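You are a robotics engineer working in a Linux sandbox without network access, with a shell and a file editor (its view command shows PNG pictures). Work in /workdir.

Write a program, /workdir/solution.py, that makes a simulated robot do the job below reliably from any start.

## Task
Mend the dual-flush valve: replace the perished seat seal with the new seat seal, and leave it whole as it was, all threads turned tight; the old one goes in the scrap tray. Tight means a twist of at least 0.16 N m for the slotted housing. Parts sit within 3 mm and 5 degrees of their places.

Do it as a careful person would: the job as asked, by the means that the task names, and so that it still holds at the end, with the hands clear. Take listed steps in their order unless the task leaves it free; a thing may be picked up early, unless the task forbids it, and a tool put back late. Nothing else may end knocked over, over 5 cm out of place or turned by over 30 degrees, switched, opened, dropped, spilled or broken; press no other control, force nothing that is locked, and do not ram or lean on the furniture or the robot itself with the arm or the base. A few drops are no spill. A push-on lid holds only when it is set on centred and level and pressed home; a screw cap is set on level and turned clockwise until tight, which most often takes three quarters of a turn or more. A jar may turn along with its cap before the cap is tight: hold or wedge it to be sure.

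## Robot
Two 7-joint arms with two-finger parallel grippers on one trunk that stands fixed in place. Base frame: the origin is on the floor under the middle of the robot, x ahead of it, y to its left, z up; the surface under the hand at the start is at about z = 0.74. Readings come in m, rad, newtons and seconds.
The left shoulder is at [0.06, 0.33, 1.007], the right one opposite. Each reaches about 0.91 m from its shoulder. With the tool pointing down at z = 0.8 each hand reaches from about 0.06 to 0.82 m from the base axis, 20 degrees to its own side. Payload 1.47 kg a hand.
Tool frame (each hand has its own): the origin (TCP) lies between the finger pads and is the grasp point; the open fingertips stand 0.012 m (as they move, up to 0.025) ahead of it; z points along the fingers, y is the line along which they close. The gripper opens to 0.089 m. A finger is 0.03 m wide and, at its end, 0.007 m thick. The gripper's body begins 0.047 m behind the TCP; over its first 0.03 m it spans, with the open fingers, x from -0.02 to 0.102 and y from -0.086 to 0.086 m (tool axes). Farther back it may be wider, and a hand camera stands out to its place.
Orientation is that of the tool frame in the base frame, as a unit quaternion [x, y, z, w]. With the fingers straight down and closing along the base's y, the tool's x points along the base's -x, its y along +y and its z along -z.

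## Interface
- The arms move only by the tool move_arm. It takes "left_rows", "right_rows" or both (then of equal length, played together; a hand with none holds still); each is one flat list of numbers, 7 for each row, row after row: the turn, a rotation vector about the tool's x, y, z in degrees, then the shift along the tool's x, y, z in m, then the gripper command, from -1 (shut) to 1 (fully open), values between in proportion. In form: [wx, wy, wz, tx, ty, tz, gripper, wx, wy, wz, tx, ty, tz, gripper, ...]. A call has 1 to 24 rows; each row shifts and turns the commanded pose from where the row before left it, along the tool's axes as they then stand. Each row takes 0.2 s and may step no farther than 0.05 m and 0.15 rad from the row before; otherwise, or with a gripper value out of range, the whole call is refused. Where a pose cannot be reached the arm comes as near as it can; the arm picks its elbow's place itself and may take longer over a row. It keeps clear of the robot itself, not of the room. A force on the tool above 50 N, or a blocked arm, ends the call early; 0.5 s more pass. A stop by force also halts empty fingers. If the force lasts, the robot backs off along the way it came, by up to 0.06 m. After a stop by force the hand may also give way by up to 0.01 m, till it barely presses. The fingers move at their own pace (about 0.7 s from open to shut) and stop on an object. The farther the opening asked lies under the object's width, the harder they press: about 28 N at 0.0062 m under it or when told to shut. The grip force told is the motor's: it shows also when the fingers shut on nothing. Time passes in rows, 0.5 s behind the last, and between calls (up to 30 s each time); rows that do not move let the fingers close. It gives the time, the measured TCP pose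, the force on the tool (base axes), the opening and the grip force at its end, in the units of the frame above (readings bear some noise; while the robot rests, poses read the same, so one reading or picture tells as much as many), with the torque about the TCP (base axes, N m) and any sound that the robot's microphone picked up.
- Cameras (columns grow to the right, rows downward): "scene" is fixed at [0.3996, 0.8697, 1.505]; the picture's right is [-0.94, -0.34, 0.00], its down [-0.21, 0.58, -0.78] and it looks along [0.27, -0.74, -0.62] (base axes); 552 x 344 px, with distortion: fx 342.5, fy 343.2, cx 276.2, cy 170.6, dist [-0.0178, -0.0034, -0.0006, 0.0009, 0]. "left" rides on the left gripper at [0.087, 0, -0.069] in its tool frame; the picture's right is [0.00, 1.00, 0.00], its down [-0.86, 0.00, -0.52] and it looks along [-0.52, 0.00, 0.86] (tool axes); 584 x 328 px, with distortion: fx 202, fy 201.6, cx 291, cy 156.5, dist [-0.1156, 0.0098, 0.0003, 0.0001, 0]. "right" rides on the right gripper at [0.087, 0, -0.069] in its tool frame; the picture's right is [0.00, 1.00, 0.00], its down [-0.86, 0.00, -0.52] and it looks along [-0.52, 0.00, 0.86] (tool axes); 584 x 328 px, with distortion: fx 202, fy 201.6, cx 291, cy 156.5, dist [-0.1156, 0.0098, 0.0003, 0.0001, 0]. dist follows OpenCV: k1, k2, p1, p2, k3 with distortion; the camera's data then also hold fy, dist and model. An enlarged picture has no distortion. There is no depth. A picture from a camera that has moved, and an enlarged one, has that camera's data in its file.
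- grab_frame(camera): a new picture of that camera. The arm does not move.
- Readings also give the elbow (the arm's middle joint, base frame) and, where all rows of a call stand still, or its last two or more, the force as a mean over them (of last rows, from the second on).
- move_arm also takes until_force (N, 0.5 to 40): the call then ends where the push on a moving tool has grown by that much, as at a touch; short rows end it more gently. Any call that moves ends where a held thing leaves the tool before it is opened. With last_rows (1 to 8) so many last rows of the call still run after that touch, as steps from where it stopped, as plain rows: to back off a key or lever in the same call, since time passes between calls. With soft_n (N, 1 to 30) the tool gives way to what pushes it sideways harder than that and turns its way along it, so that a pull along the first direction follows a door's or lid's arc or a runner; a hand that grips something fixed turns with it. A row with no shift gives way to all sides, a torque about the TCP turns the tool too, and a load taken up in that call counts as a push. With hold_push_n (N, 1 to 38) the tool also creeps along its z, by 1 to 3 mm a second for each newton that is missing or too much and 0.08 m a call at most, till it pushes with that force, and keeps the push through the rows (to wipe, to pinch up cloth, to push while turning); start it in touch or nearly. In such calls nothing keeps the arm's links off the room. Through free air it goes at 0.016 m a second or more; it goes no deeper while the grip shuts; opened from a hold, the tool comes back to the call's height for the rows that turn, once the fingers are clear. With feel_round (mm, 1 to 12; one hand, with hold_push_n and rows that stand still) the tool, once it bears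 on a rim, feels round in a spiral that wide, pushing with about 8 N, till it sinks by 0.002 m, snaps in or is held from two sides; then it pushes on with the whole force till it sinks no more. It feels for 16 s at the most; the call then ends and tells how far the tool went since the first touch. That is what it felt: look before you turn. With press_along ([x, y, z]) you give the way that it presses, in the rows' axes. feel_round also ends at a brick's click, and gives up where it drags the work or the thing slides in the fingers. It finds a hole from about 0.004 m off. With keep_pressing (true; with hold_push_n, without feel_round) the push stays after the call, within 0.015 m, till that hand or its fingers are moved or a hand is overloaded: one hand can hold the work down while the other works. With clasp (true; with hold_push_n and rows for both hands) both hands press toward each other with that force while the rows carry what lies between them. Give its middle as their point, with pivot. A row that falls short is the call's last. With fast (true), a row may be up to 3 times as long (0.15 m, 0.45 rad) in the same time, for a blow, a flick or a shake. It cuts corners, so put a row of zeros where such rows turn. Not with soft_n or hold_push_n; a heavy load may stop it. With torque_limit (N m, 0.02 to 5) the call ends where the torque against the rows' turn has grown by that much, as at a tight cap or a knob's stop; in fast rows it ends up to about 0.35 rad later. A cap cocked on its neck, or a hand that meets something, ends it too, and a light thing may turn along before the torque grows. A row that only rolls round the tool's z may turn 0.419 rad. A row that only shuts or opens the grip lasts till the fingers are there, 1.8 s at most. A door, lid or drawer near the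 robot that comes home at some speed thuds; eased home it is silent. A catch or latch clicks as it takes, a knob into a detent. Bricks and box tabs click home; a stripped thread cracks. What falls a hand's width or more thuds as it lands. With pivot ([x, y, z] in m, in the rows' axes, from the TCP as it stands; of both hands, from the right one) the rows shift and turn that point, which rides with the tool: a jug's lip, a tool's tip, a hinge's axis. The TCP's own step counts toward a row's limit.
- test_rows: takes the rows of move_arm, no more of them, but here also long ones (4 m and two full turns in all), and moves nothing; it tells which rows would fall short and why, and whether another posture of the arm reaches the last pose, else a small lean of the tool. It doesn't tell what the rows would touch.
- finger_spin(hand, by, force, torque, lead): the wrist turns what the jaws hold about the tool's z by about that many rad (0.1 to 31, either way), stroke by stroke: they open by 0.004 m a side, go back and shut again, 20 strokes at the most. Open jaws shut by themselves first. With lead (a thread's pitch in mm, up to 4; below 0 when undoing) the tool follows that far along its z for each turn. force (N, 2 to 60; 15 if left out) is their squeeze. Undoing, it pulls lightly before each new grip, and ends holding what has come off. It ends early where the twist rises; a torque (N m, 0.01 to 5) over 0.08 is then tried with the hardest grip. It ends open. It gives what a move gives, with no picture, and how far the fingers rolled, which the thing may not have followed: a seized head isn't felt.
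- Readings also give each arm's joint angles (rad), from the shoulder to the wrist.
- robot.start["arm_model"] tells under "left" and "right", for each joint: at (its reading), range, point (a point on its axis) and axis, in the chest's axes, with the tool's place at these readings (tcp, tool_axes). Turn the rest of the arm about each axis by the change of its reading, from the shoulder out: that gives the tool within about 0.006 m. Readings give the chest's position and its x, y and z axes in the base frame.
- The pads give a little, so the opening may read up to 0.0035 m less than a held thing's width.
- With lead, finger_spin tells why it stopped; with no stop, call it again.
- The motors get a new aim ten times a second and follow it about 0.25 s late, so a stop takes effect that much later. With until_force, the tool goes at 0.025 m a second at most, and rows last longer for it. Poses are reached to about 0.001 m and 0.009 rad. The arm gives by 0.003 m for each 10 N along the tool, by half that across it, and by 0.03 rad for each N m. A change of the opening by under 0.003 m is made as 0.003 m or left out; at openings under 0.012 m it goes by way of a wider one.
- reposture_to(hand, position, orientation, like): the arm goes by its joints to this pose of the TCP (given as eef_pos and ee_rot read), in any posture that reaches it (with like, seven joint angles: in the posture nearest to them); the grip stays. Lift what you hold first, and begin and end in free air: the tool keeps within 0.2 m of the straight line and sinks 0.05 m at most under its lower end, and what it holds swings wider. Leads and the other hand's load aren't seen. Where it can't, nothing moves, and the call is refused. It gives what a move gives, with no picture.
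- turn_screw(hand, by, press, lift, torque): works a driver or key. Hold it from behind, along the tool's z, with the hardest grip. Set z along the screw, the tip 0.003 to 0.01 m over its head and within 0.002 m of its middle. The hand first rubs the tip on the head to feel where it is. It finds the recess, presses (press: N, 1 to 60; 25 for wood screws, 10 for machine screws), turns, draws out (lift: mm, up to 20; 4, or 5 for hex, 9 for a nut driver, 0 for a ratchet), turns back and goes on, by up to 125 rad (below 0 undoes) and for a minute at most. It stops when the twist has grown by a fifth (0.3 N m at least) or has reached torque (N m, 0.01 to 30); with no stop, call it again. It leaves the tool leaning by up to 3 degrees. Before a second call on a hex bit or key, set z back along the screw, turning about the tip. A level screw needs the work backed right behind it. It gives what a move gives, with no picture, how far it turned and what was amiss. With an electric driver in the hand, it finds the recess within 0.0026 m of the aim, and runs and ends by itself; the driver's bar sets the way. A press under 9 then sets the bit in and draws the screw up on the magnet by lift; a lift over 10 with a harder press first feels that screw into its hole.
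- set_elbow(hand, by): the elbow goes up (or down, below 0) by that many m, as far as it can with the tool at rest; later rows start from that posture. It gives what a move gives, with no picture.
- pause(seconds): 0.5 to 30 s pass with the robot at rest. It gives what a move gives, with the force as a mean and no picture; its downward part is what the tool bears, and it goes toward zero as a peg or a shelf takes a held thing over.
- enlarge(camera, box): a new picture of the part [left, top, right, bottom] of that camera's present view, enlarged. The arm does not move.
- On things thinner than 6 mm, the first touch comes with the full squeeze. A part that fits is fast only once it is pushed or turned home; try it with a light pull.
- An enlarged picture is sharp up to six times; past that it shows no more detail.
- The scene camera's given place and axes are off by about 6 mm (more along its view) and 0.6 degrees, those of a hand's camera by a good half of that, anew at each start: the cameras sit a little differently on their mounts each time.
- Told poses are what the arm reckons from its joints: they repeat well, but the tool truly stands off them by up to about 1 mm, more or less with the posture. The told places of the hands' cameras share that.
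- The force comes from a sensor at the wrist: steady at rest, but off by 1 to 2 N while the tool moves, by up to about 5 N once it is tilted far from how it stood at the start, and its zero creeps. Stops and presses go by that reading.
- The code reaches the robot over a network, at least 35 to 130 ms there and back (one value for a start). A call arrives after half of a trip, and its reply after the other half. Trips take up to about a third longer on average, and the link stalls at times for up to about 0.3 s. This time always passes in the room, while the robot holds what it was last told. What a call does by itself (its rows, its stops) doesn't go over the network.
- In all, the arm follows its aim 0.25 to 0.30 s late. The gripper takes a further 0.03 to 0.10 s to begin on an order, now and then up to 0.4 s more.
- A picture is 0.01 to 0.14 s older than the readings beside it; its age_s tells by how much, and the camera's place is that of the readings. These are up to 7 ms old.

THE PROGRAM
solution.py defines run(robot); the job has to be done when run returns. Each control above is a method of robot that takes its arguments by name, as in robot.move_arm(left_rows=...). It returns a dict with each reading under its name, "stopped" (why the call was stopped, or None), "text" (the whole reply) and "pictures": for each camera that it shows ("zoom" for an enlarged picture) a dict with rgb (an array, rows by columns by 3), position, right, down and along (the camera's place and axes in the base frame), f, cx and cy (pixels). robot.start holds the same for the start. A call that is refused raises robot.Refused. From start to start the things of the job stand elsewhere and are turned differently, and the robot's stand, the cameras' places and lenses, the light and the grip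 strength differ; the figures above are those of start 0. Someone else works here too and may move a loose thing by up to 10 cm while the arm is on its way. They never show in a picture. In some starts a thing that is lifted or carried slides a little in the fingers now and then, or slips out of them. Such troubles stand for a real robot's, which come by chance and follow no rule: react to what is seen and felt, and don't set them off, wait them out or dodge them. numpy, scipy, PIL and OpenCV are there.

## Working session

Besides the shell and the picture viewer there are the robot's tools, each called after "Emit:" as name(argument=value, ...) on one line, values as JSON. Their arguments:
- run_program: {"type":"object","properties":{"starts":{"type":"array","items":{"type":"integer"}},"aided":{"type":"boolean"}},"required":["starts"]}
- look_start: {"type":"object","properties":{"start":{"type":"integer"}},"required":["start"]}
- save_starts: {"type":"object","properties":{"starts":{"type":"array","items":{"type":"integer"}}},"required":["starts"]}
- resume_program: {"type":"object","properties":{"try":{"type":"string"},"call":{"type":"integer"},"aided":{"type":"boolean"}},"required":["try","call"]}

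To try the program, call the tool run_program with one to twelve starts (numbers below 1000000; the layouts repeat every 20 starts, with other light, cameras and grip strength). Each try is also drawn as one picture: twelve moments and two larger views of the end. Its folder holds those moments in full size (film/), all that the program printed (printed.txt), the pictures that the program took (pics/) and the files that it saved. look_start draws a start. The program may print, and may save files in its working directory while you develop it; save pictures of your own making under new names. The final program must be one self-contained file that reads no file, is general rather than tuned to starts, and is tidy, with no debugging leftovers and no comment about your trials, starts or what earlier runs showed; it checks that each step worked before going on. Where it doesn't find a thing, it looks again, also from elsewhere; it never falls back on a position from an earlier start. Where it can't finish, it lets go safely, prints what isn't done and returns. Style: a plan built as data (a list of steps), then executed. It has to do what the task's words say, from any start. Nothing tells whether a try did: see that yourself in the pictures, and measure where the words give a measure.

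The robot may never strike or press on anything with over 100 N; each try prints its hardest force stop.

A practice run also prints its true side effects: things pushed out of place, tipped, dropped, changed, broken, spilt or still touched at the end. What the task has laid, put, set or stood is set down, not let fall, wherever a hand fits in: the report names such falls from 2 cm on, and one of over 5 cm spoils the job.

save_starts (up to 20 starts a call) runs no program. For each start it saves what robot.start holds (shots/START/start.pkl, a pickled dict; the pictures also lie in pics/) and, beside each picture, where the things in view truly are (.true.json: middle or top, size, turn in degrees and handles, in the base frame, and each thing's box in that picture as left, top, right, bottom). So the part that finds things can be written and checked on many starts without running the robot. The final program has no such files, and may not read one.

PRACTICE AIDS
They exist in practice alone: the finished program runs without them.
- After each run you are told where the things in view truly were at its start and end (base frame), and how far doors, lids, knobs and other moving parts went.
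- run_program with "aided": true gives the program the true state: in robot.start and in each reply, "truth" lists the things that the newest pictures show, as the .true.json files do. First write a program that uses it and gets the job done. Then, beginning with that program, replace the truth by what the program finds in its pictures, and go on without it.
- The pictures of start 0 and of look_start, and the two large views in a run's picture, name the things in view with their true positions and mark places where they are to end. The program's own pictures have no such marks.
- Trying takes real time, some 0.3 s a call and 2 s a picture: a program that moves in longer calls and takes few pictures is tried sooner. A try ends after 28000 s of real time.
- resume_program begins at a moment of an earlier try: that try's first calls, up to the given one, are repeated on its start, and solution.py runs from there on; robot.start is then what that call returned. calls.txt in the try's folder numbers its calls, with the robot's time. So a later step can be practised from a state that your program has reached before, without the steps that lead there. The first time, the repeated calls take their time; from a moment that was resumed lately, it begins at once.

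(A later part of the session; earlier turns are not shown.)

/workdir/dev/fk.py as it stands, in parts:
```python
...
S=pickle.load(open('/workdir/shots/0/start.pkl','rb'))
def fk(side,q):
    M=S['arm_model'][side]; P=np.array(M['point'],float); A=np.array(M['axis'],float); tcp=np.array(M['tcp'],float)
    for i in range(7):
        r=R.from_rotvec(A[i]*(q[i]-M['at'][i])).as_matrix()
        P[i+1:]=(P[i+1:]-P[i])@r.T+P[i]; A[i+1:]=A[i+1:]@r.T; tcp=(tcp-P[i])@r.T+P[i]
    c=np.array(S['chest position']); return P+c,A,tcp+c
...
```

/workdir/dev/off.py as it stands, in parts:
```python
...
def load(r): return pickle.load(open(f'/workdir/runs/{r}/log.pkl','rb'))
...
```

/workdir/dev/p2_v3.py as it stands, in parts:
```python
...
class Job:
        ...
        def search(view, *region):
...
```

```bash
cd /workdir; cat dev/z4.py; cat dev/mkz.sh; cat dev/wrap.py; ls runs | tail -20; cat dev/fk.py
```

```text
# ---- drop the new seal on its pedestal, over and over
_RNG=np.random.default_rng()
def _tr(job):
    job.robot.enlarge(camera=job.arm.side,box=[0,0,584,328]) if False else job.arm.look()
    t=_T.get(NEW_SEAL.name); return t
def _get(job):
    job.take(NEW_SEAL,job.tube)
    if not job.holding(): raise Mishap('lost')
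def _loop(job):
    ped=np.array([*_T[NEW_SEAL.name]['centre'][:2],job.table])
    for n in range(_N):
        n0=len(_CALLS); t0=_S['t']; tries=[]
        def get(job): tries.append(1); _get(job)
        ok=_attempt(job,'get',get)
        print('RESULT',n,ok,'tries',len(tries),'dt',round(_S['t']-t0))
        if not ok: return
        arm=job.arm
        try:
            a=_RNG.uniform(0,2*np.pi); off=_RNG.uniform(0.007,0.022)*np.array([np.cos(a),np.sin(a),0])
            axes=arm.facing(ped,LEAN); pos=ped+off+_RNG.uniform(0.032,0.05)*UP-axes@job.hold.base
            if apart(arm.position,pos)>0.02 or True: job.travel(pos,axes)
            job.descend(pos); job.lying[NEW_SEAL]=Fix(at_height(job.held_fix().base,job.table)); job.let_go(); arm.wait(1.0)
            arm.shift(0.06*UP); arm.look(); t=_T[NEW_SEAL.name]
            b=_T.get('new seal board')
            print('DROPPED off',_mm(np.array(t['centre'])-ped),'tilt',t['tilt'],'board',b and (b.get('centre') or b.get('top'),b['yaw']))
        except Mishap as m:
            print('harness',m); job.regain()
PLAN=[PLAN[0],('loop',_loop),PLAN[-1]]
cd /workdir; cat dev/p1.py dev/p2.py dev/wrap.py > solution.py; echo "$2" >> solution.py; cat dev/$1 >> solution.py; python3 -m py_compile solution.py && echo ok


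# ---- development wrapper
import pickle, traceback, time as _time
_LOG=[]; _CALLS=[]; _T={}; _S=dict(t=0,job=None,step='')
def _mm(v): return np.round(np.asarray(v)*1e3,1).tolist()
class _Spy:
    def __init__(s,r): s.r=r; s.start=r.start; s.Refused=r.Refused; s.note(r.start)
    def note(s,rep):
        _S['seen']={t['name'] for t in rep.get('truth',[])}
        for t in rep.get('truth',[]): _T[t['name']]=t
    def __getattr__(s,n):
        f=getattr(s.r,n)
        def g(**k):
            rep=f(**k)
            if rep.get('pictures'): s.note(rep)
            if 't' in rep: _S['t']=rep['t']
            ex=[l for l in rep['text'].split('\n') if not l.startswith(('t:','left_','right_','chest','left joints','right joints','stopped in')) and 'stops so far' not in l] if n in('move_arm','reposture_to') else []
            if n=='reposture_to' or (n=='test_rows' and 'every row is in reach' not in rep['text']): ex=[n,rep['text'][:150] if n=='test_rows' else '']
            if rep.get('stopped') and 'as was asked' not in rep['stopped']: ex.append(rep['stopped'][:200])
            if ex: print(f"   ! t={_S['t']}",ex)
            _CALLS.append((n,_S['step'],{a:b for a,b in k.items() if 'rows' not in a},{a:b for a,b in rep.items() if a not in('pictures','truth')}))
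            for c,p in (rep.get('pictures') or {}).items():
                j=_S['job']; a=j.arm
                if len(_LOG)>450: continue
                _LOG.append(dict(step=_S['step'],t=_S['t'],pic=p,truth={t['name']:t for t in rep.get('truth',[])},pose=(a.position,a.axes),mount=a.mount,balance=a.balance,gap=a.gap,call=len(_CALLS),tag=traceback.extract_stack()[-3].name))
            return rep
        return g
def _true(part):
    t=_T.get(part.name)
    if t is None or 'centre' not in t: return None,None
    return np.array(t['centre'])-part.shape.height/2*UP,t
def _rep(tag,job,part,fix):
    B,t=_true(part); F=level_axes(job.arm.axes)
    if fix is None: print(f"  {tag} {part.name[:9]} t={_S['t']} NONE true={t and (t['centre'],t['tilt'])} seen={part.name in _S['seen']}"); return
    if _LOG: _LOG[-1].setdefault('fix',[]).append((part.name,fix.base,fix.axes,fix.quality))
    print(f"  {tag} {part.name[:9]} t={_S['t']} q={fix.quality:.2f} tilt={fix.tilt:.1f}"+(f" err={_mm(F.T@(part.shape.middle(fix)-t['centre']))} T={t['tilt']} yaw={t['yaw']}"+('' if fix.on_end else f" ax={math.degrees(math.atan2(fix.axis[1],fix.axis[0])):.0f}") if B is not None else f" at={_mm(fix.base)}"))
def _hook(name,after):
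    f=getattr(Job,name)
    def g(job,*a,**k):
        r=f(job,*a,**k); after(job,r,*a); return r
    setattr(Job,name,g)
_hook('measure',lambda j,r,p,*a:_rep('near',j,p,r))
_hook('measure_on_tube',lambda j,r,p,*a:(_rep('seat',j,p,r),r and print('     level',_mm(r.base[2]-j.tube[2]-p.seat))))
_hook('examine',lambda j,r,p,*a:_rep('exam',j,p,r))
_hook('spot_part',lambda j,r,v,p,*a,**k:_rep('spot',j,p,r))
def _g(j,r):
    a=j.arm; F=level_axes(a.axes); h=j.held_fix(); h.quality=j.hold.quality; _rep('hand',j,j.held,r and h)
    print('     slide',_mm(F.T@(a.position-pinch_place(j.held,h,a.axes))*-1),'gap',a.gap,'gf',a.read('gripper_force'))
_hook('gauge',_g)
_hook('spot_tray',lambda j,r,*a:print('  tray',r is not None and 'scrap' in _T and (_mm((r.base-_T['scrap']['top'])[:2]),round((math.degrees(math.atan2(r.axes[1,0],r.axes[0,0]))-_T['scrap']['yaw']+45)%90-45))))
_hook('spot_plate',lambda j,r,*a:print('  plate',round(math.degrees(math.atan2(r.place.axes[1,0],r.place.axes[0,0])))))
_hook('lies_in_tray',lambda j,r,p:_rep('intray',j,p,j.lying[p] if r else None))
def _ch(j,r,part,P,A,costs,rooms):
    a=j.arm; ax=A[r]; out=a.towards(P[r]); side=ax[:,1]
    room=rooms[r]
    print('  choose',a.side,'lay' if j.held else 'pick','at',np.round(P[r][:2]-j.tube[:2],2),'d',round(float(apart(P[r],a.shoulder)),2),'lean',round(math.degrees(math.atan2(-ax[2,0],-ax[2,2]))),'swing',round(a.outward*math.degrees(math.atan2(-side@out,np.cross(out,side)[2]))),'room',_mm(room),'of',_mm(rooms.max()),'cost',round(float(costs[r]),3),'spent',len(j.spent))
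_hook('choose',_ch)
_hook('low_way',lambda j,r,*a:print('  lowway',len(r),'bottom',[round(float(p[2]+(ax@j.hold.base)[2]-j.table),3) for p,ax in r]))
_hook('unhook',lambda j,r,p:r and print('  UNHOOK t',_S['t']))
_hook('unprop',lambda j,r,p:r and print('  UNPROP t',_S['t']))
_hook('coax',lambda j,r,p:r and print('  COAX',r,'t',_S['t']))
_hook('close_on',lambda j,r,*a:(not j.held_fix().tilt<16) and print('  closed gap',j.arm.gap,j.arm.read('joint angles').round(2).tolist()))
_hook('slide_down',lambda j,r,seat,*a:print('  down',_mm(j.held_fix().base[2]-seat),j.arm.read('contact_force'),'stops',sum(1 for c in _CALLS[-25:] if c[1]==_S['step'] and c[3].get('stopped'))))
_hook('straddle',lambda j,r:print('  palm',_mm(r-j.tube[2]),j.arm.read('joint angles').round(2).tolist()))
_hook('find_mouth',lambda j,r,*a:print('  entry stops',sum(1 for c in _CALLS[-15:] if c[1]==_S['step'] and c[2].get('until_force')==5 and c[3].get('stopped')),j.arm.side,j.arm is j.main))
_fit=fit
def fit(view,shape,guess,*a,**k):
    r=_fit(view,shape,guess,*a,**k)
    if (shape is TUBE or shape is TUBE_MOUTH) and 'repair stand' in _T:
        j=_S['job']; F=level_axes(j.arm.axes); print('  mouth' if shape is TUBE_MOUTH else '  tubeseen',f'g={guess.quality:.2f} q={r.quality:.2f}','shift',_mm(F.T@(r.base-j.tube)),'err',_mm(F.T@(r.base-[*_T['repair stand']['centre'][:2],0.979])))
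    return r
_un=Job.unstraddle
def _u(j): print('  unstraddle wound',round(j.wound,1),'T',j.arm.read('ft_torque'),'grips',sum(1 for c in _CALLS if c[1]==_S['step'] and 'torque_limit' in c[2])); _un(j)
Job.unstraddle=_u
_rg=Job.regain
def _r(j):
    part=j.held; a=j.arm
    if part:
        at=j.held_fix().base; j.robot.grab_frame(camera='scene'); j.robot.pause(seconds=2); j.robot.grab_frame(camera='scene'); t=_T.get(part.name)
        print('  LOSS',part.name,'t',_S['t'],'hand at',np.round(at-at_height(j.tube,j.table),3),'now',t and (np.round(np.array(t['centre'])-at_height(j.tube,j.table),3),t['tilt']),part.name in _S['seen'])
    _rg(j)
Job.regain=_r
_STATES=[]; _PARTS={p.name:p for p in (CAP,COLLAR,HOUSING,RING,FLOAT,DISC,OLD_SEAL,NEW_SEAL)}
def _enc(v,job):
    if isinstance(v,Part): return ('@part',v.name)
    if isinstance(v,Arm): return ('@arm',v.side)
    if isinstance(v,Block): return ('@block',_enc(v.place,job),v.radius,v.top,v.half,v.hollow)
    if isinstance(v,Fix): return ('@fix',v.base,v.axes,v.quality)
    if isinstance(v,View): return ('@view',v.picture,v.eye,v.axes,v.balance)
    if isinstance(v,dict): return ('@dict',[(_enc(a,job),_enc(b,job)) for a,b in v.items()])
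    if isinstance(v,(set,list)): return ('@'+type(v).__name__,[_enc(a,job) for a in v])
    return v
def _dec(v,arms):
    if not(isinstance(v,tuple) and v and isinstance(v[0],str) and v[0][0]=='@'): return v
    k=v[0][1:]
    if k=='part': return _PARTS[v[1]]
    if k=='arm': return arms[v[1]]
    if k=='block': return Block(_dec(v[1],arms),*v[2:])
    if k=='fix': return Fix(*v[1:])
    if k=='view': return View(*v[1:])
    if k=='dict': return {_dec(a,arms):_dec(b,arms) for a,b in v[1]}
    return dict(set=set,list=list)[k](_dec(a,arms) for a in v[1])
def _save(job,title):
    _STATES.append(dict(title=title,call=len(_CALLS),job={k:_enc(v,job) for k,v in job.__dict__.items() if k!='robot'},arms={a.side:{k:v for k,v in a.__dict__.items() if k not in('robot','reading')} for a in job.arms}))
if '_RESUME' in globals():
    import base64,zlib
    _R=pickle.loads(zlib.decompress(base64.b64decode(_RESUME))); PLAN=PLAN[[s[0] for s in PLAN].index(_R['title']):]
    def _init(job,robot):
        arms={}
        for s,d in _R['arms'].items(): a=arms[s]=Arm.__new__(Arm); a.__dict__.update(d,robot=robot,reading=_R['reading'])
        job.__dict__.update(globals().get('_EXTRA',{})); job.__dict__.update({k:_dec(v,arms) for k,v in _R['job'].items()},robot=robot)
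    Job.__init__=_init
_attempt=attempt
def attempt(job,title,action,*parts):
    _save(job,title); _STATES[-1]['reading']={k:v for k,v in job.arm.reading.items() if k not in('pictures','truth')}
    _S['job']=job; _S['step']=title; print(f"# {title} t={_S['t']} call={len(_CALLS)}")
    r=_attempt(job,title,action,*parts)
    if action.__name__=='survey' and r and 'top cap' in _T: print('  tube err',_mm(level_axes(job.arm.axes).T@(job.tube-[*_T['top cap']['centre'][:2],0.979])),job.arm.side)
    return r
_run=run
def run(robot):
    import io,contextlib
    spy=_Spy(robot); buf=io.StringIO()
    try:
        with contextlib.redirect_stdout(buf):
            try: _run(spy)
            except Exception: print(traceback.format_exc())
    finally:
        open('dev.txt','w').write(buf.getvalue()); pickle.dump(_LOG,open('log.pkl','wb')); pickle.dump(_CALLS,open('calls.pkl','wb')); pickle.dump(_STATES,open('states.pkl','wb'))
        L=buf.getvalue().split('\n'); print('\n'.join([l[:170] for l in L if l.startswith(('Trouble','Not done','The valve')) or 'Error' in l][-8:]))
064_start207
064_start208
064_start209
064_start210
064_start211
065_start202
065_start205
065_start211
066_start201
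066_start202
066_start205
066_start206
066_start207
066_start208
067_start201
067_start202
067_start205
067_start206
067_start207
067_start208
import pickle,numpy as np,sys
sys.path.insert(0,'/workdir/dev')
from scipy.spatial.transform import Rotation as R
S=pickle.load(open('/workdir/shots/0/start.pkl','rb'))
def fk(side,q):
    M=S['arm_model'][side]; P=np.array(M['point'],float); A=np.array(M['axis'],float); tcp=np.array(M['tcp'],float)
    for i in range(7):
        r=R.from_rotvec(A[i]*(q[i]-M['at'][i])).as_matrix()
        P[i+1:]=(P[i+1:]-P[i])@r.T+P[i]; A[i+1:]=A[i+1:]@r.T; tcp=(tcp-P[i])@r.T+P[i]
    c=np.array(S['chest position']); return P+c,A,tcp+c
if __name__=='__main__':
    np.set_printoptions(precision=3,suppress=True,linewidth=160)
    for s in('left','right'): print(s,S['arm_model'][s]['range'])
    P,A,t=fk('left',S['arm_model']['left']['at']); print(P,A,t)
    for run,side,t0,t1 in (('066_start202','right',680,692),('066_start201','left',765,792),('063_start1058','left',547,558)):
        C=pickle.load(open(f'/workdir/runs/{run}/calls.pkl','rb')); print(run)
        for n,st,k,r in C:
            if n=='move_arm' and t0<r['t']<t1:
                q=r[side+'_joint angles']; P,A,t=fk(side,q); print(r['t'],np.array(q),np.array(r[side+'_eef_pos']),'elbow',np.array(r[side+'_elbow']))
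                if run.endswith('202'): print('     ',P[3],P[4],P[5],P[6],A[4])
```

```bash
cd /workdir; for d in runs/067_*; do echo "== $d"; grep -E "RESULT|DROPPED|UNHOOK|UNPROP|COAX|Trouble|choose|harness" $d/dev.txt | cut -c1-170 | head -60; done | head -220; ls runs/067_start201
```

```text
== runs/067_start201
  choose right pick at [0.02 0.31] d 0.76 lean 42 swing 8 room 136.6 of 234.0 cost 0.0 spent 1
RESULT 0 True tries 1 dt 18
DROPPED off [-18.0, 6.0, 18.5] tilt 24 board ([0.674, 0.122, 0.75], -103.0)
  choose right pick at [0.   0.32] d 0.76 lean 42 swing 37 room 2.4 of 11.9 cost 0.053 spent 3
  choose right lay at [-0.17  0.06] d 0.47 lean 18 swing 16 room 66.0 of 260.9 cost 0.019 spent 1
  choose right pick at [-0.19  0.06] d 0.46 lean 42 swing 16 room 73.3 of 77.6 cost 0.0 spent 1
RESULT 1 True tries 1 dt 63
DROPPED off [13.0, -7.0, 19.5] tilt 25 board ([0.674, 0.122, 0.75], -103.0)
  choose right pick at [0.03 0.31] d 0.77 lean -48 swing -131 room 1.9 of 9.0 cost 0.056 spent 4
  choose right lay at [-0.14 -0.2 ] d 0.46 lean -68 swing 88 room 23.7 of 281.5 cost 0.023 spent 1
  choose right pick at [-0.14 -0.18] d 0.46 lean 42 swing 16 room 65.6 of 83.0 cost 0.0 spent 1
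RESULT 2 True tries 1 dt 85
DROPPED off [-8.0, -9.0, 19.5] tilt 26 board ([0.674, 0.121, 0.75], -103.0)
  choose right pick at [0.01 0.3 ] d 0.75 lean 42 swing 12 room 145.1 of 227.0 cost 0.05 spent 1
  choose right lay at [-0.17  0.06] d 0.47 lean 18 swing 16 room 65.5 of 258.9 cost 0.019 spent 1
  choose right pick at [-0.19  0.06] d 0.46 lean 42 swing 16 room 73.1 of 77.9 cost 0.0 spent 1
RESULT 3 True tries 1 dt 49
DROPPED off [-7.0, -10.0, 19.5] tilt 25 board ([0.674, 0.122, 0.75], -103.0)
  choose right pick at [0.01 0.3 ] d 0.75 lean 42 swing 16 room 122.0 of 198.0 cost 0.058 spent 1
Trouble while trying to get: the fingers missed the new seat seal
  choose left pick at [0.04 0.33] d 0.67 lean 30 swing -15 room 180.3 of 192.4 cost 0.0 spent 2
  UNHOOK t 327.8
  choose left pick at [0.   0.27] d 0.65 lean 42 swing 7 room 10.2 of 10.6 cost 0.0 spent 2
  UNPROP t 357.4
  choose left pick at [0.   0.25] d 0.66 lean 42 swing 26 room 0.9 of 0.9 cost 0.007 spent 2
RESULT 4 True tries 2 dt 109
DROPPED off [12.0, -15.0, 19.5] tilt 25 board ([0.674, 0.12, 0.75], -102.0)
  choose right pick at [0.01 0.32] d 0.76 lean 42 swing -2 room 88.2 of 211.9 cost 0.0 spent 1
  UNHOOK t 413.0
  choose right pick at [0.05 0.27] d 0.77 lean 42 swing -13 room 5.3 of 11.1 cost 0.0 spent 1
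Trouble while trying to get: stopped in row 24 (right hand): the arm was blocked (forearm on something outside); the commanded pose is now the measured one
Trouble while trying to get: the hand can't get at the place of the new seat seal
  choose left pick at [0.06 0.26] d 0.71 lean 42 swing 16 room -2.5 of -2.5 cost 0.0 spent 2
RESULT 5 True tries 3 dt 93
DROPPED off [-27.0, -6.0, 16.5] tilt 19 board ([0.681, 0.106, 0.75], -104.0)
  choose right pick at [-0.01  0.3 ] d 0.74 lean 42 swing 16 room 10.1 of 11.6 cost 0.005 spent 4
  choose right lay at [-0.18  0.06] d 0.47 lean 29 swing 16 room 68.5 of 267.4 cost 0.019 spent 1
  choose right pick at [-0.18  0.06] d 0.46 lean 42 swing 16 room 71.9 of 76.6 cost 0.0 spent 1
RESULT 6 True tries 1 dt 70
DROPPED off [-5.0, 8.0, 18.5] tilt 23 board ([0.681, 0.106, 0.75], -104.0)
  choose right pick at [0.03 0.28] d 0.76 lean 42 swing 8 room 116.0 of 196.4 cost 0.0 spent 1
  UNHOOK t 589.2
  choose right pick at [0.   0.32] d 0.76 lean 42 swing 11 room 1.2 of 1.2 cost 0.0 spent 1
  UNPROP t 613.5
  choose right pick at [-0.03  0.38] d 0.77 lean 42 swing 8 room 142.6 of 275.3 cost 0.0 spent 1
Trouble while trying to get: the new seat seal isn't where it seemed to be
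  choose right pick at [-0.02  0.38] d 0.78 lean 42 swing 26 room -3.1 of 1.1 cost 0.0 spent 2
RESULT 7 True tries 2 dt 89
DROPPED off [-30.0, -2.0, 14.5] tilt 14 board ([0.664, 0.152, 0.75], -102.0)
== runs/067_start202
  choose left pick at [-0.01  0.28] d 0.55 lean 42 swing 16 room 146.9 of 207.8 cost 0.0 spent 1
RESULT 0 True tries 1 dt 27
DROPPED off [-17.0, 9.0, 18.9] tilt 24 board ([0.59, 0.239, 0.75], -64.0)
  choose left pick at [0.01 0.29] d 0.57 lean 30 swing 98 room 66.0 of 216.4 cost 0.0 spent 1
  UNHOOK t 78.2
  choose right pick at [-0.05  0.29] d 0.77 lean 42 swing -21 room 13.7 of 13.8 cost 0.0 spent 1
  UNPROP t 109.9
  choose right pick at [-0.12  0.31] d 0.74 lean 42 swing 16 room 135.5 of 218.6 cost 0.0 spent 1
RESULT 1 True tries 1 dt 80
DROPPED off [-10.0, -8.0, 9.9] tilt 0 board ([0.545, 0.257, 0.75], -62.0)
  choose right pick at [-0.03  0.27] d 0.77 lean 42 swing 8 room 69.2 of 170.9 cost 0.0 spent 1
Trouble while trying to get: something is in the hand's way
  choose right pick at [-0.03  0.27] d 0.77 lean 42 swing 26 room 95.3 of 171.1 cost 0.0 spent 2
RESULT 2 True tries 2 dt 46
DROPPED off [-12.0, -1.0, 14.9] tilt 14 board ([0.545, 0.258, 0.75], -62.0)
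  choose right pick at [-0.06  0.3 ] d 0.77 lean 42 swing -7 room 64.5 of 199.8 cost 0.0 spent 1
  UNHOOK t 225.7
  choose right pick at [-0.03  0.28] d 0.77 lean 42 swing -10 room 1.9 of 1.9 cost 0.0 spent 1
Trouble while trying to get: stopped in row 5 (right hand): the arm was blocked (forearm on something outside); the commanded pose is now the measured one
  choose right pick at [-0.03  0.29] d 0.78 lean 42 swing 14 room 88.2 of 160.0 cost 0.0 spent 2
  UNHOOK t 293.4
  choose right pick at [-0.03  0.2 ] d 0.71 lean 32 swing -2 room 53.5 of 137.6 cost 0.058 spent 2
Trouble while trying to get: the new seat seal isn't where it seemed to be
  choose left pick at [0.   0.27] d 0.57 lean 30 swing -45 room 1.2 of 1.2 cost 0.0 spent 3
  COAX True t 502.4
  choose left pick at [-0.    0.27] d 0.56 lean 42 swing -45 room 9.5 of 9.5 cost 0.009 spent 3
RESULT 3 True tries 3 dt 327
DROPPED off [5.0, -11.0, 9.9] tilt 0 board ([0.546, 0.257, 0.75], -62.0)
  choose left pick at [-0.01  0.28] d 0.55 lean 42 swing -60 room 4.1 of 4.1 cost 0.0 spent 1
RESULT 4 True tries 1 dt 29
DROPPED off [9.0, 18.0, 9.9] tilt 0 board ([0.546, 0.257, 0.75], -63.0)
  choose left pick at [-0.   0.3] d 0.55 lean 42 swing 58 room 5.6 of 7.0 cost 0.0 spent 1
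RESULT 5 True tries 1 dt 26
DROPPED off [3.0, -9.0, 9.9] tilt 0 board ([0.546, 0.257, 0.75], -63.0)
  choose left pick at [-0.01  0.28] d 0.55 lean 42 swing -60 room 4.0 of 4.0 cost 0.0 spent 1
RESULT 6 True tries 1 dt 29
DROPPED off [-2.0, 19.0, 9.9] tilt 0 board ([0.546, 0.257, 0.75], -63.0)
  choose left pick at [-0.02  0.3 ] d 0.53 lean 42 swing 16 room 133.8 of 199.7 cost 0.0 spent 1
RESULT 7 True tries 1 dt 26
DROPPED off [11.0, -6.0, 8.9] tilt 13 board ([0.544, 0.257, 0.75], -63.0)
== runs/067_start205
  choose left pick at [0.01 0.27] d 0.57 lean 42 swing 16 room 115.3 of 192.9 cost 0.0 spent 1
RESULT 0 True tries 1 dt 19
DROPPED off [-11.0, -4.0, 19.3] tilt 26 board ([0.612, 0.428, 0.75], -80.0)
  choose left pick at [0.03 0.28] d 0.59 lean 42 swing -85 room 182.9 of 182.9 cost 0.0 spent 1
  UNHOOK t 78.8
  choose left pick at [-0.03  0.25] d 0.53 lean 42 swing 16 room 71.3 of 145.6 cost 0.0 spent 1
Trouble while trying to get: the new seat seal isn't where it seemed to be
  choose left pick at [-0.03  0.25] d 0.53 lean 42 swing 36 room 40.1 of 145.8 cost 0.0 spent 2
Trouble while trying to get: stopped in row 4 (left hand): the held thing left the tool; the commanded pose is now the measured one
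  choose left pick at [-0.03  0.25] d 0.53 lean 42 swing 16 room 76.0 of 150.5 cost 0.0 spent 1
Trouble while trying to get: the new seat seal isn't where it seemed to be
  choose left pick at [-0.03  0.25] d 0.53 lean 42 swing 36 room 43.6 of 149.7 cost 0.0 spent 2
RESULT 1 True tries 4 dt 117
DROPPED off [7.0, -12.0, 19.3] tilt 25 board ([0.611, 0.428, 0.75], -80.0)
  choose left pick at [0.02 0.26] d 0.58 lean 30 swing 20 room 18.6 of 18.6 cost 0.0 spent 1
  UNPROP t 203.9
  choose left pick at [0.02 0.26] d 0.58 lean -30 swing 137 room 2.0 of 2.2 cost 0.056 spent 1
  choose left lay at [-0.18 -0.11] d 0.47 lean -51 swing 119 room 27.7 of 268.8 cost 0.022 spent 1
  choose left pick at [-0.18 -0.12] d 0.47 lean 42 swing 16 room 65.8 of 89.3 cost 0.0 spent 1
RESULT 2 True tries 1 dt 83
DROPPED off [-1.0, -16.0, 19.3] tilt 25 board ([0.606, 0.425, 0.75], -80.0)
  choose left pick at [0.01 0.25] d 0.57 lean 30 swing 10 room 16.5 of 16.5 cost 0.0 spent 1
  UNPROP t 290.2
  choose left pick at [0.01 0.26] d 0.57 lean -48 swing 142 room 5.9 of 5.9 cost 0.059 spent 2
  choose left lay at [-0.19 -0.13] d 0.47 lean -67 swing -88 room 70.2 of 272.5 cost 0.022 spent 1
Trouble while trying to get: stopped in row 8 (left hand): the held thing left the tool; the commanded pose is now the measured one
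  choose left pick at [-0.29 -0.32] d 0.56 lean 42 swing 16 room 169.2 of 196.0 cost 0.0 spent 3
RESULT 3 True tries 2 dt 102
DROPPED off [-3.0, -13.0, 19.3] tilt 25 board ([0.604, 0.422, 0.75], -81.0)
  choose left pick at [0.01 0.26] d 0.57 lean 30 swing 20 room 16.1 of 16.1 cost 0.0 spent 1
  UNPROP t 408.2
  choose left pick at [0.01 0.26] d 0.57 lean 22 swing -24 room 10.4 of 12.6 cost 0.059 spent 1
Trouble while trying to get: the fingers have caught more than the new seat seal
  choose left pick at [0.01 0.25] d 0.57 lean 30 swing -1 room 15.4 of 15.4 cost 0.0 spent 1
  UNPROP t 458.8
  choose left pick at [0.01 0.26] d 0.56 lean -48 swing 132 room 3.7 of 12.5 cost 0.059 spent 1
  choose left lay at [-0.31 -0.23] d 0.47 lean -67 swing 88 room 26.6 of 272.3 cost 0.04 spent 1
  choose left pick at [-0.32 -0.24] d 0.47 lean 42 swing 16 room 186.1 of 208.3 cost 0.0 spent 1
RESULT 4 True tries 2 dt 141
DROPPED off [-234.0, -358.0, 3.3] tilt 0 board ([0.603, 0.421, 0.75], -85.0)
  choose left pick at [-0.22 -0.09] d 0.42 lean 42 swing 16 room 105.8 of 121.2 cost 0.0 spent 1
RESULT 5 True tries 1 dt 24
DROPPED off [1.0, -8.0, 19.3] tilt 26 board ([0.603, 0.421, 0.75], -85.0)
  choose left pick at [0.02 0.26] d 0.58 lean 30 swing -110 room 17.1 of 17.2 cost 0.0 spent 1
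  UNPROP t 592.6
  choose left pick at [0.01 0.26] d 0.57 lean 22 swing 11 room 2.2 of 2.7 cost 0.056 spent 1
  choose left lay at [-0.27 -0.23] d 0.49 lean 44 swing 16 room 136.6 of 269.4 cost 0.035 spent 1
  choose left pick at [-0.26 -0.24] d 0.5 lean 42 swing 16 room 125.4 of 146.7 cost 0.0 spent 1
RESULT 6 True tries 1 dt 90
DROPPED off [-16.0, 1.0, 19.3] tilt 26 board ([0.603, 0.42, 0.75], -86.0)
  choose left pick at [0.02 0.24] d 0.58 lean 30 swing 31 room 76.0 of 167.3 cost 0.0 spent 1
  UNHOOK t 688.3
  choose left pick at [-0.03  0.29] d 0.54 lean 30 swing 38 room 14.5 of 14.5 cost 0.0 spent 1
  UNPROP t 712.2
  choose left pick at [-0.07  0.33] d 0.5 lean 42 swing 8 room 0.8 of 2.2 cost 0.007 spent 1
RESULT 7 True tries 1 dt 70
DROPPED off [19.0, -10.0, 9.3] tilt 0 board ([0.59, 0.442, 0.75], -83.0)
== runs/067_start206
  choose right pick at [0.04 0.31] d 0.66 lean 42 swing 16 room 164.9 of 237.2 cost 0.0 spent 1
RESULT 0 True tries 1 dt 19
DROPPED off [7.0, -13.0, 19.9] tilt 26 board ([0.642, -0.03, 0.75], -91.0)
  choose right pick at [0.03 0.33] d 0.66 lean 30 swing -6 room 116.7 of 216.9 cost 0.0 spent 1
  UNHOOK t 73.0
  choose right pick at [0.06 0.28] d 0.67 lean 42 swing 46 room 5.0 of 14.5 cost 0.0 spent 1
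RESULT 1 True tries 1 dt 45
DROPPED off [-2.0, 9.0, 19.9] tilt 26 board ([0.643, -0.031, 0.75], -90.0)
  choose right pick at [0.05 0.28] d 0.66 lean 30 swing 16 room 143.3 of 178.0 cost 0.0 spent 1
  UNHOOK t 127.2
  choose right pick at [0.04 0.35] d 0.68 lean 42 swing 32 room 9.8 of 10.1 cost 0.0 spent 1
  UNPROP t 151.5
  choose right pick at [0.04 0.37] d 0.69 lean 42 swing 46 room 1.1 of 1.1 cost 0.007 spent 1
RESULT 2 True tries 1 dt 64
DROPPED off [-2.0, -19.0, 18.9] tilt 23 board ([0.648, -0.023, 0.75], -91.0)
  choose right pick at [0.04 0.33] d 0.67 lean 42 swing 42 room 156.6 of 156.6 cost 0.0 spent 1
  UNHOOK t 200.7
  choose right pick at [0.03 0.28] d 0.64 lean 42 swing 24 room 5.6 of 6.0 cost 0.0 spent 1
  UNPROP t 226.3
  choose right pick at [0.03 0.25] d 0.63 lean 42 swing 8 room 1.1 of 1.1 cost 0.006 spent 1
Trouble while trying to get: the new seat seal isn't where it seemed to be
  choose right pick at [-0.05  0.21] d 0.54 lean 42 swing 26 room 58.8 of 72.4 cost 0.002 spent 2
RESULT 3 True tries 2 dt 86
DROPPED off [0.0, -9.0, 19.9] tilt 26 board ([0.648, -0.024, 0.75], -91.0)
  choose right pick at [0.03 0.34] d 0.67 lean 42 swing 38 room 159.1 of 159.1 cost 0.0 spent 1
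  UNHOOK t 300.2
  choose right pick at [0.04 0.26] d 0.64 lean 42 swing 16 room 121.1 of 192.3 cost 0.0 spent 1
Trouble while trying to get: the new seat seal isn't where it seemed to be
  choose right pick at [0.04 0.27] d 0.64 lean 42 swing 23 room 14.7 of 14.8 cost 0.0 spent 2
  UNPROP t 431.8
  choose right pick at [0.04 0.25] d 0.64 lean 42 swing 46 room 0.7 of 0.7 cost 0.006 spent 2
RESULT 4 True tries 2 dt 182
DROPPED off [-18.0, 19.0, 17.9] tilt 21 board ([0.648, -0.032, 0.75], -90.0)
  choose right pick at [0.05 0.3 ] d 0.67 lean 30 swing -13 room 119.1 of 229.1 cost 0.0 spent 1
  UNHOOK t 482.8
  choose right pick at [0.02 0.33] d 0.65 lean 42 swing -6 room 4.3 of 4.8 cost 0.0 spent 1
  UNPROP t 513.3
  choose right pick at [-0.02  0.37] d 0.64 lean 42 swing 16 room 1.0 of 2.1 cost 0.006 spent 1
RESULT 5 True tries 1 dt 71
DROPPED off [18.0, -10.0, 18.9] tilt 22 board ([0.643, -0.017, 0.75], -91.0)
  choose right pick at [0.04 0.33] d 0.68 lean 30 swing -3 room 119.1 of 221.8 cost 0.0 spent 1
  UNHOOK t 561.9
  choose right pick at [0.05 0.28] d 0.66 lean 42 swing -14 room 12.4 of 12.4 cost 0.0 spent 1
  UNPROP t 593.7
Trouble while trying to get: the hand can't get at the place of the new seat seal
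  choose left pick at [0.08 0.27] d 0.74 lean 42 swing 16 room -3.2 of -3.2 cost 0.0 spent 1
  choose left lay at [-0.08  0.18] d 0.68 lean 45 swing 16 room 47.7 of 258.0 cost 0.02 spent 1
  choose right pick at [-0.1   0.19] d 0.49 lean 42 swing 16 room 45.8 of 61.7 cost 0.0 spent 1
RESULT 6 True tries 2 dt 129
DROPPED off [-9.0, 12.0, 18.9] tilt 22 board ([0.655, -0.036, 0.75], -92.0)
  choose right pick at [0.06 0.3 ] d 0.68 lean 30 swing -23 room 103.3 of 227.8 cost 0.0 spent 1
  UNHOOK t 703.9
  choose right pick at [0.02 0.33] d 0.65 lean 42 swing -16 room 1.8 of 1.8 cost 0.0 spent 1
  UNPROP t 733.9
  choose right pick at [-0.02  0.36] d 0.63 lean 42 swing 16 room 0.6 of 1.4 cost 0.004 spent 1
RESULT 7 True tries 1 dt 82
DROPPED off [-10.0, 6.0, 19.9] tilt 24 board ([0.653, -0.02, 0.75], -90.0)
== runs/067_start207
  choose left pick at [0.03 0.31] d 0.58 lean 42 swing 16 room 156.1 of 234.9 cost 0.0 spent 1
RESULT 0 True tries 1 dt 18
DROPPED off [-4.0, 11.0, 19.3] tilt 25 board ([0.631, 0.372, 0.75], -82.0)
  choose left pick at [0.04 0.29] d 0.59 lean 30 swing 17 room 129.9 of 197.3 cost 0.0 spent 1
  UNHOOK t 73.9
  choose left pick at [0.02 0.36] d 0.57 lean 42 swing 16 room 139.0 of 253.0 cost 0.0 spent 1
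Trouble while trying to get: the new seat seal has left the fingers
  choose left pick at [0.01 0.37] d 0.57 lean 42 swing 16 room 147.4 of 263.3 cost 0.0 spent 1
Trouble while trying to get: something is in the hand's way
  choose left pick at [0.01 0.37] d 0.57 lean 42 swing 36 room 125.9 of 263.6 cost 0.0 spent 2
RESULT 1 True tries 3 dt 92
DROPPED off [1.0, -24.0, 14.3] tilt 16 board ([0.624, 0.384, 0.75], -82.0)
calls.pkl
calls.txt
dev.txt
film
film.png
log.pkl
pics
printed.txt
solution.py
states.pkl
```

```bash
cd /workdir; grep -l "forearm\|upper arm\|wrist on" runs/*/dev.txt 2>/dev/null | head -40; grep -h "leant\|lean" runs/06[3-7]*/printed.txt | head -20; ls runs | wc -l; du -sh runs
```

```text
runs/031_start0/dev.txt
runs/066_start202/dev.txt
runs/066_start206/dev.txt
runs/067_start201/dev.txt
runs/067_start202/dev.txt
runs/067_start206/dev.txt
310
24G	runs
```

```bash
cd /workdir; grep -h -o "the arm was blocked ([^)]*)" runs/*/dev.txt | sort | uniq -c; grep -H "the arm was blocked" runs/0[4-6]*/dev.txt | grep "! t" | cut -c1-220
```

```text
      8 the arm was blocked (forearm on something outside)
runs/066_start202/dev.txt:   ! t=686.3 ['the right forearm leant on something, up to 57 N', 'hardest press of base, trunk or arm so far: 57 N', 'stopped in row 8 (right hand): the arm was blocked (forearm on something ou
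runs/067_start201/dev.txt:   ! t=434.6 ['the right forearm leant on something, up to 49 N', 'hardest press of base, trunk or arm so far: 49 N', 'stopped in row 24 (right hand): the arm was blocked (forearm on something o
runs/067_start202/dev.txt:   ! t=262.5 ['the right forearm leant on something, up to 40 N', 'hardest press of base, trunk or arm so far: 40 N', 'stopped in row 5 (right hand): the arm was blocked (forearm on something ou
```

```bash
cd /workdir; df -h /workdir | tail -1; grep -H "forearm\|upper arm\|wrist " runs/031_start0/dev.txt runs/06[67]*/dev.txt | grep "! t" | cut -c1-200; cat > dev/fa.py <<'E'
import pickle,numpy as np,sys,glob,re
sys.path.insert(0,'/workdir/dev')
from fk import fk
def seg(p,a,b):
    t=np.clip((p-a)@(b-a)/((b-a)@(b-a)),0,1); return np.linalg.norm(p-a-t*(b-a)),t
np.set_printoptions(precision=3,suppress=True,linewidth=200)
for run in sys.argv[1:]:
    C=pickle.load(open(f'{run}/calls.pkl','rb')); S=pickle.load(open(f'{run}/states.pkl','rb'))
    tube=S[-1]['job']['tube']; last=None
    for n,st,k,r in C:
        if n!='move_arm': continue
        hit='leant' in r['text']
        for side in('left','right'):
            q=r[side+'_joint angles']; P,A,t=fk(side,q); el=np.array(r[side+'_elbow']); w=P[5]
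            d=min(seg(tube-[0,0,h],el,w)[0] for h in(0,0.05,0.1))
            sh=P[0]; u=(sh-w)*[1,1,0]; u/=np.linalg.norm(u)
            d2=seg(tube*[1,1,0],w*[1,1,0],w*[1,1,0]+0.15*u)[0]
            if hit and side in re.search('the (\w+) \w+ leant',r['text']).group(1) or d<0.125:
                key=round(r['t']/8)
                if hit or key!=last: print(run[5:],st[:14],r['t'],side,'HIT' if hit else '   ','d3',round(d,3),'flat',round(d2,3),'wrist',w-tube,'elbow',el-tube,'q5',q[4])
                last=key
E
python3 dev/fa.py runs/066_* runs/067_* | head -120
```

```text
/dev/vda        252G   27G   55G  34% /
runs/031_start0/dev.txt:   ! t=1016.9 ['the left forearm leant on something, up to 53 N', 'hardest press of base, trunk or arm so far: 50 N', 'stopped in row 3 (left hand): the arm was blocked (forear
runs/066_start202/dev.txt:   ! t=684.2 ['the right forearm leant on something, up to 14 N']
runs/066_start202/dev.txt:   ! t=686.3 ['the right forearm leant on something, up to 57 N', 'hardest press of base, trunk or arm so far: 57 N', 'stopped in row 8 (right hand): the arm was blocked (for
runs/066_start202/dev.txt:   ! t=690.1 ['the right forearm leant on something, up to 9 N', 'hardest press of base, trunk or arm so far: 57 N']
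runs/066_start202/dev.txt:   ! t=692.0 ['the right forearm leant on something, up to 8 N', 'hardest press of base, trunk or arm so far: 57 N']
runs/066_start206/dev.txt:   ! t=611.4 ['the right forearm leant on something, up to 17 N']
runs/066_start206/dev.txt:   ! t=613.0 ['the right forearm leant on something, up to 38 N', 'hardest press of base, trunk or arm so far: 38 N']
runs/066_start206/dev.txt:   ! t=614.2 ['the right forearm leant on something, up to 39 N', 'hardest press of base, trunk or arm so far: 39 N']
runs/066_start206/dev.txt:   ! t=615.1 ['the right forearm leant on something, up to 29 N', 'hardest press of base, trunk or arm so far: 39 N', 'stopped in row 1 (right hand): the held thing left the 
runs/067_start201/dev.txt:   ! t=434.6 ['the right forearm leant on something, up to 49 N', 'hardest press of base, trunk or arm so far: 49 N', 'stopped in row 24 (right hand): the arm was blocked (fo
runs/067_start201/dev.txt:   ! t=438.2 ['the right forearm leant on something, up to 17 N', 'hardest press of base, trunk or arm so far: 49 N']
runs/067_start202/dev.txt:   ! t=260.3 ['the right forearm leant on something, up to 28 N']
runs/067_start202/dev.txt:   ! t=262.5 ['the right forearm leant on something, up to 40 N', 'hardest press of base, trunk or arm so far: 40 N', 'stopped in row 5 (right hand): the arm was blocked (for
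runs/067_start202/dev.txt:   ! t=266.2 ['the right forearm leant on something, up to 14 N', 'hardest press of base, trunk or arm so far: 40 N']
runs/067_start202/dev.txt:   ! t=268.1 ['the right forearm leant on something, up to 4 N', 'hardest press of base, trunk or arm so far: 40 N']
runs/067_start206/dev.txt:   ! t=590.1 ['the right forearm leant on something, up to 30 N']
runs/067_start206/dev.txt:   ! t=591.7 ['the right forearm leant on something, up to 27 N']
runs/067_start206/dev.txt:   ! t=593.7 ['the right forearm leant on something, up to 27 N']
runs/067_start206/dev.txt:   ! t=596.1 ['the right forearm leant on something, up to 12 N', 'heard: pop']
066_start201 loop 76.2 right     d3 0.118 flat 0.118 wrist [-0.047  0.108  0.011] elbow [-0.333 -0.06   0.129] q5 0.674
066_start202 loop 679.6 right     d3 0.123 flat 0.106 wrist [-0.094  0.049  0.062] elbow [-0.291 -0.225  0.158] q5 -0.962
066_start202 loop 684.2 right HIT d3 0.103 flat 0.101 wrist [-0.089  0.048 -0.032] elbow [-0.28  -0.205  0.117] q5 -1.068
066_start202 loop 686.3 right HIT d3 0.104 flat 0.103 wrist [-0.089  0.052 -0.035] elbow [-0.281 -0.201  0.116] q5 -1.084
066_start202 loop 690.1 right HIT d3 0.103 flat 0.102 wrist [-0.089  0.05  -0.017] elbow [-0.282 -0.206  0.125] q5 -1.063
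066_start202 loop 692.0 right HIT d3 0.226 flat 0.116 wrist [-0.102  0.056  0.194] elbow [-0.313 -0.224  0.195] q5 -0.812
066_start206 loop 608.4 right     d3 0.121 flat 0.119 wrist [-0.08   0.088 -0.026] elbow [-0.311 -0.167  0.045] q5 -1.67
066_start206 loop 611.4 right HIT d3 0.119 flat 0.12 wrist [-0.079  0.091 -0.06 ] elbow [-0.307 -0.162  0.026] q5 -1.738
066_start206 loop 613.0 right HIT d3 0.12 flat 0.12 wrist [-0.078  0.092 -0.066] elbow [-0.306 -0.161  0.023] q5 -1.745
066_start206 loop 614.2 right HIT d3 0.12 flat 0.12 wrist [-0.079  0.091 -0.065] elbow [-0.306 -0.161  0.023] q5 -1.749
066_start206 loop 615.1 right HIT d3 0.116 flat 0.115 wrist [-0.076  0.086 -0.025] elbow [-0.311 -0.166  0.045] q5 -1.644
066_start206 loop 622.2 right     d3 0.116 flat 0.115 wrist [-0.076  0.086 -0.025] elbow [-0.311 -0.166  0.045] q5 -1.642
067_start201 loop 434.6 right HIT d3 0.113 flat 0.113 wrist [-0.068  0.09  -0.06 ] elbow [-0.312 -0.111  0.093] q5 -1.009
067_start201 loop 438.2 right HIT d3 0.107 flat 0.106 wrist [-0.064  0.084 -0.038] elbow [-0.315 -0.117  0.106] q5 -0.997
067_start202 loop 260.3 right HIT d3 0.113 flat 0.111 wrist [-0.091  0.064 -0.066] elbow [-0.284 -0.178  0.099] q5 -0.969
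067_start202 loop 262.5 right HIT d3 0.113 flat 0.112 wrist [-0.09   0.067 -0.063] elbow [-0.283 -0.179  0.096] q5 -0.956
067_start202 loop 266.2 right HIT d3 0.109 flat 0.109 wrist [-0.087  0.065 -0.041] elbow [-0.284 -0.186  0.108] q5 -0.946
067_start202 loop 268.1 right HIT d3 0.227 flat 0.116 wrist [-0.094  0.068  0.195] elbow [-0.309 -0.209  0.182] q5 -0.841
067_start206 loop 590.1 right HIT d3 0.092 flat 0.092 wrist [-0.046  0.079 -0.048] elbow [-0.292 -0.085  0.142] q5 -1.6
067_start206 loop 591.7 right HIT d3 0.083 flat 0.083 wrist [-0.043  0.071 -0.051] elbow [-0.292 -0.091  0.136] q5 -1.557
067_start206 loop 593.7 right HIT d3 0.087 flat 0.085 wrist [-0.049  0.07  -0.03 ] elbow [-0.3   -0.097  0.15 ] q5 -1.45
067_start206 loop 596.1 right HIT d3 0.227 flat 0.107 wrist [-0.07   0.081  0.201] elbow [-0.359 -0.117  0.218] q5 -0.963/workdir/dev/fa.py:18: SyntaxWarning: invalid escape sequence '\w'
  if hit and side in re.search('the (\w+) \w+ leant',r['text']).group(1) or d<0.125:
```

```bash
cd /workdir; grep -h -E "^  exam" runs/06[67]_*/dev.txt | grep -v NONE | sed -E 's/.*q=([0-9.]+) tilt=([0-9.]+) err=(\[[^]]*\]) T=([0-9]+).*/\4 \2 \1 \3/' | sort -n | awk '$1>3' | column -c 200
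```

```text
bash: column: command not found
```

```bash
cd /workdir; sed -n 1,80p runs/067_start205/dev.txt | cut -c1-200
```

```text
# find the valve, the new seal and the scrap tray t=0 call=0
  tray ([8.6, -6.6], 0)
  spot new seat  t=9.0 q=0.87 tilt=0.0 err=[2.4, 2.7, 0.0] T=0 yaw=-80.0
  spot new seat  t=9.0 q=0.73 tilt=90.0 err=[-12.1, -5.1, 20.0] T=0 yaw=-80.0 ax=20
  spot new seat  t=9.0 q=0.92 tilt=90.0 err=[-15.0, -26.4, 20.0] T=0 yaw=-80.0 ax=60
  spot new seat  t=9.0 q=0.79 tilt=0.0 err=[-9.2, -0.2, 0.0] T=0 yaw=-80.0
  plate 0
  tube err [0.7, 0.0, 0.7] left
# loop t=17.7 call=18
  spot new seat  t=21.3 q=1.00 tilt=0.0 err=[1.0, -0.3, 0.7] T=0 yaw=-80.0
  exam new seat  t=21.3 q=0.90 tilt=0.0 err=[1.4, 0.7, 0.7] T=0 yaw=-80.0
  choose left pick at [0.01 0.27] d 0.57 lean 42 swing 16 room 115.3 of 192.9 cost 0.0 spent 1
  near new seat  t=30.4 q=1.00 tilt=0.0 err=[0.4, -0.0, 0.4] T=0 yaw=-80.0
  hand new seat  t=36.6 q=0.92 tilt=1.5 err=[-0.0, -0.2, 0.7] T=2 yaw=-79.0
     slide [0.0, 0.0, -1.5] gap 0.0361 gf 5.9
RESULT 0 True tries 1 dt 19
DROPPED off [-11.0, -4.0, 19.3] tilt 26 board ([0.612, 0.428, 0.75], -80.0)
  spot new seat  t=54.9 q=0.87 tilt=0.0 err=[1.3, 0.6, 0.7] T=26 yaw=-74.0
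  exam new seat  t=54.9 q=1.00 tilt=27.7 err=[-1.4, 0.8, 7.1] T=26 yaw=-74.0 ax=-165
   ! t=54.9 ['test_rows', 'left hand would fall short: row 2, 3 (row 2: joint 7 at its end (1 is at the shoulder); short by 0.062 m and 0.785 rad; another posture of the arm rea']
   ! t=62.1 ['reposture_to', '']
  choose left pick at [0.03 0.28] d 0.59 lean 42 swing -85 room 182.9 of 182.9 cost 0.0 spent 1
  UNHOOK t 78.8
   ! t=88.0 ['reposture_to', '']
  spot new seat  t=89.0 q=0.98 tilt=0.0 err=[-1.1, -0.7, 5.7] T=14 yaw=-68.0
  exam new seat  t=89.0 q=0.72 tilt=0.0 err=[0.4, 0.5, 4.6] T=14 yaw=-68.0
  choose left pick at [-0.03  0.25] d 0.53 lean 42 swing 16 room 71.3 of 145.6 cost 0.0 spent 1
  near new seat  t=97.4 NONE true=([0.588, 0.41, 0.755], 14) seen=True
Trouble while trying to get: the new seat seal isn't where it seemed to be
  spot new seat  t=105.9 q=1.00 tilt=0.0 err=[-1.1, 2.1, 5.7] T=14 yaw=-68.0
  exam new seat  t=105.9 q=0.72 tilt=0.0 err=[0.5, 0.8, 4.5] T=14 yaw=-68.0
  choose left pick at [-0.03  0.25] d 0.53 lean 42 swing 36 room 40.1 of 145.8 cost 0.0 spent 2
  near new seat  t=114.8 NONE true=([0.588, 0.41, 0.755], 14) seen=True
   ! t=123.5 ['stopped in row 4 (left hand): the held thing left the tool; the commanded pose is now the measured one']
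Trouble while trying to get: stopped in row 4 (left hand): the held thing left the tool; the commanded pose is now the measured one
  LOSS new seat seal t 126.1 hand at [-0.023  0.251  0.045] now (array([-0.025,  0.255,  0.014]), 14) True
  spot new seat  t=135.8 q=0.97 tilt=0.0 err=[-2.7, 0.8, 5.7] T=14 yaw=-61.0
  exam new seat  t=135.8 q=0.72 tilt=0.0 err=[-0.0, 0.6, 4.6] T=14 yaw=-61.0
  choose left pick at [-0.03  0.25] d 0.53 lean 42 swing 16 room 76.0 of 150.5 cost 0.0 spent 1
  near new seat  t=144.7 NONE true=([0.586, 0.415, 0.755], 14) seen=True
Trouble while trying to get: the new seat seal isn't where it seemed to be
  spot new seat  t=152.9 q=0.98 tilt=0.0 err=[-2.6, -0.6, 5.7] T=14 yaw=-61.0
  exam new seat  t=152.9 q=0.73 tilt=0.0 err=[-0.0, -0.1, 4.6] T=14 yaw=-61.0
  choose left pick at [-0.03  0.25] d 0.53 lean 42 swing 36 room 43.6 of 149.7 cost 0.0 spent 2
  near new seat  t=161.7 q=0.51 tilt=0.0 err=[-5.7, 1.2, 6.8] T=14 yaw=-61.0
  hand new seat  t=168.4 q=0.48 tilt=1.2 err=[-6.5, -0.8, 5.4] T=14 yaw=-60.0
     slide [-0.5, 0.0, -1.2] gap 0.0361 gf 6.2
RESULT 1 True tries 4 dt 117
  lowway 2 bottom [0.064, 0.064]
DROPPED off [7.0, -12.0, 19.3] tilt 25 board ([0.611, 0.428, 0.75], -80.0)
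   ! t=182.3 ['reposture_to', '']
  spot new seat  t=183.3 q=0.92 tilt=0.0 err=[1.2, 1.3, 0.7] T=25 yaw=-78.0
  exam new seat  t=183.3 q=0.96 tilt=25.3 err=[2.0, 0.7, -1.3] T=25 yaw=-78.0 ax=-61
  choose left pick at [0.02 0.26] d 0.58 lean 30 swing 20 room 18.6 of 18.6 cost 0.0 spent 1
  UNPROP t 203.9
  spot new seat  t=206.7 q=0.99 tilt=0.0 err=[-1.1, 1.3, 0.7] T=25 yaw=-78.0
  exam new seat  t=206.7 q=0.97 tilt=23.4 err=[4.7, 2.2, -7.1] T=25 yaw=-78.0 ax=-63
  choose left pick at [0.02 0.26] d 0.58 lean -30 swing 137 room 2.0 of 2.2 cost 0.056 spent 1
  near new seat  t=218.5 q=0.98 tilt=21.2 err=[1.8, -0.3, -1.4] T=25 yaw=-78.0 ax=-46
  closed gap 0.0361 [2.12, -0.67, -2.35, 2.14, -0.12, 0.19, -0.9]
  lowway 2 bottom [0.087, 0.089]
  choose left lay at [-0.18 -0.11] d 0.47 lean -51 swing 119 room 27.7 of 268.8 cost 0.022 spent 1
  spot new seat  t=243.5 q=1.00 tilt=0.0 err=[0.7, 0.1, 0.7] T=0 yaw=-132.0
  exam new seat  t=243.5 q=0.84 tilt=0.0 err=[1.0, 0.0, 0.8] T=0 yaw=-132.0
  choose left pick at [-0.18 -0.12] d 0.47 lean 42 swing 16 room 65.8 of 89.3 cost 0.0 spent 1
  near new seat  t=252.4 q=0.98 tilt=0.0 err=[0.2, -0.3, 0.5] T=0 yaw=-132.0
  hand new seat  t=258.8 q=0.92 tilt=1.3 err=[-0.3, -0.9, 0.4] T=0 yaw=-131.0
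     slide [0.3, -0.0, -7.5] gap 0.0361 gf 6.0
RESULT 2 True tries 1 dt 83
  lowway 2 bottom [0.051, 0.051]
DROPPED off [-1.0, -16.0, 19.3] tilt 25 board ([0.606, 0.425, 0.75], -80.0)
  spot new seat  t=270.0 q=0.94 tilt=0.0 err=[10.2, -0.4, -15.3] T=25 yaw=-82.0
  exam new seat  t=270.0 q=0.97 tilt=24.3 err=[3.3, 1.0, -3.5] T=25 yaw=-82.0 ax=-72
  choose left pick at [0.01 0.25] d 0.57 lean 30 swing 10 room 16.5 of 16.5 cost 0.0 spent 1
  UNPROP t 290.2
  spot new seat  t=293.0 q=0.97 tilt=0.0 err=[-0.9, 0.8, 0.7] T=25 yaw=-82.0
  exam new seat  t=293.0 q=0.96 tilt=24.5 err=[3.6, 1.2, -3.4] T=25 yaw=-82.0 ax=-74
   ! t=293.0 ['test_rows', 'left hand would fall short: row 2 (row 2: joint 7 at its end (1 is at the shoulder); short by 0.25 m and 0.017 rad; another posture of the arm reaches']
   ! t=297.1 ['reposture_to', '']
   ! t=297.1 ['test_rows', 'left hand would fall short: row 1, 2 (row 1: joint 7 at its end (1 is at the shoulder); short by 0.021 m and 0.0 rad; another posture of the arm reach']
```

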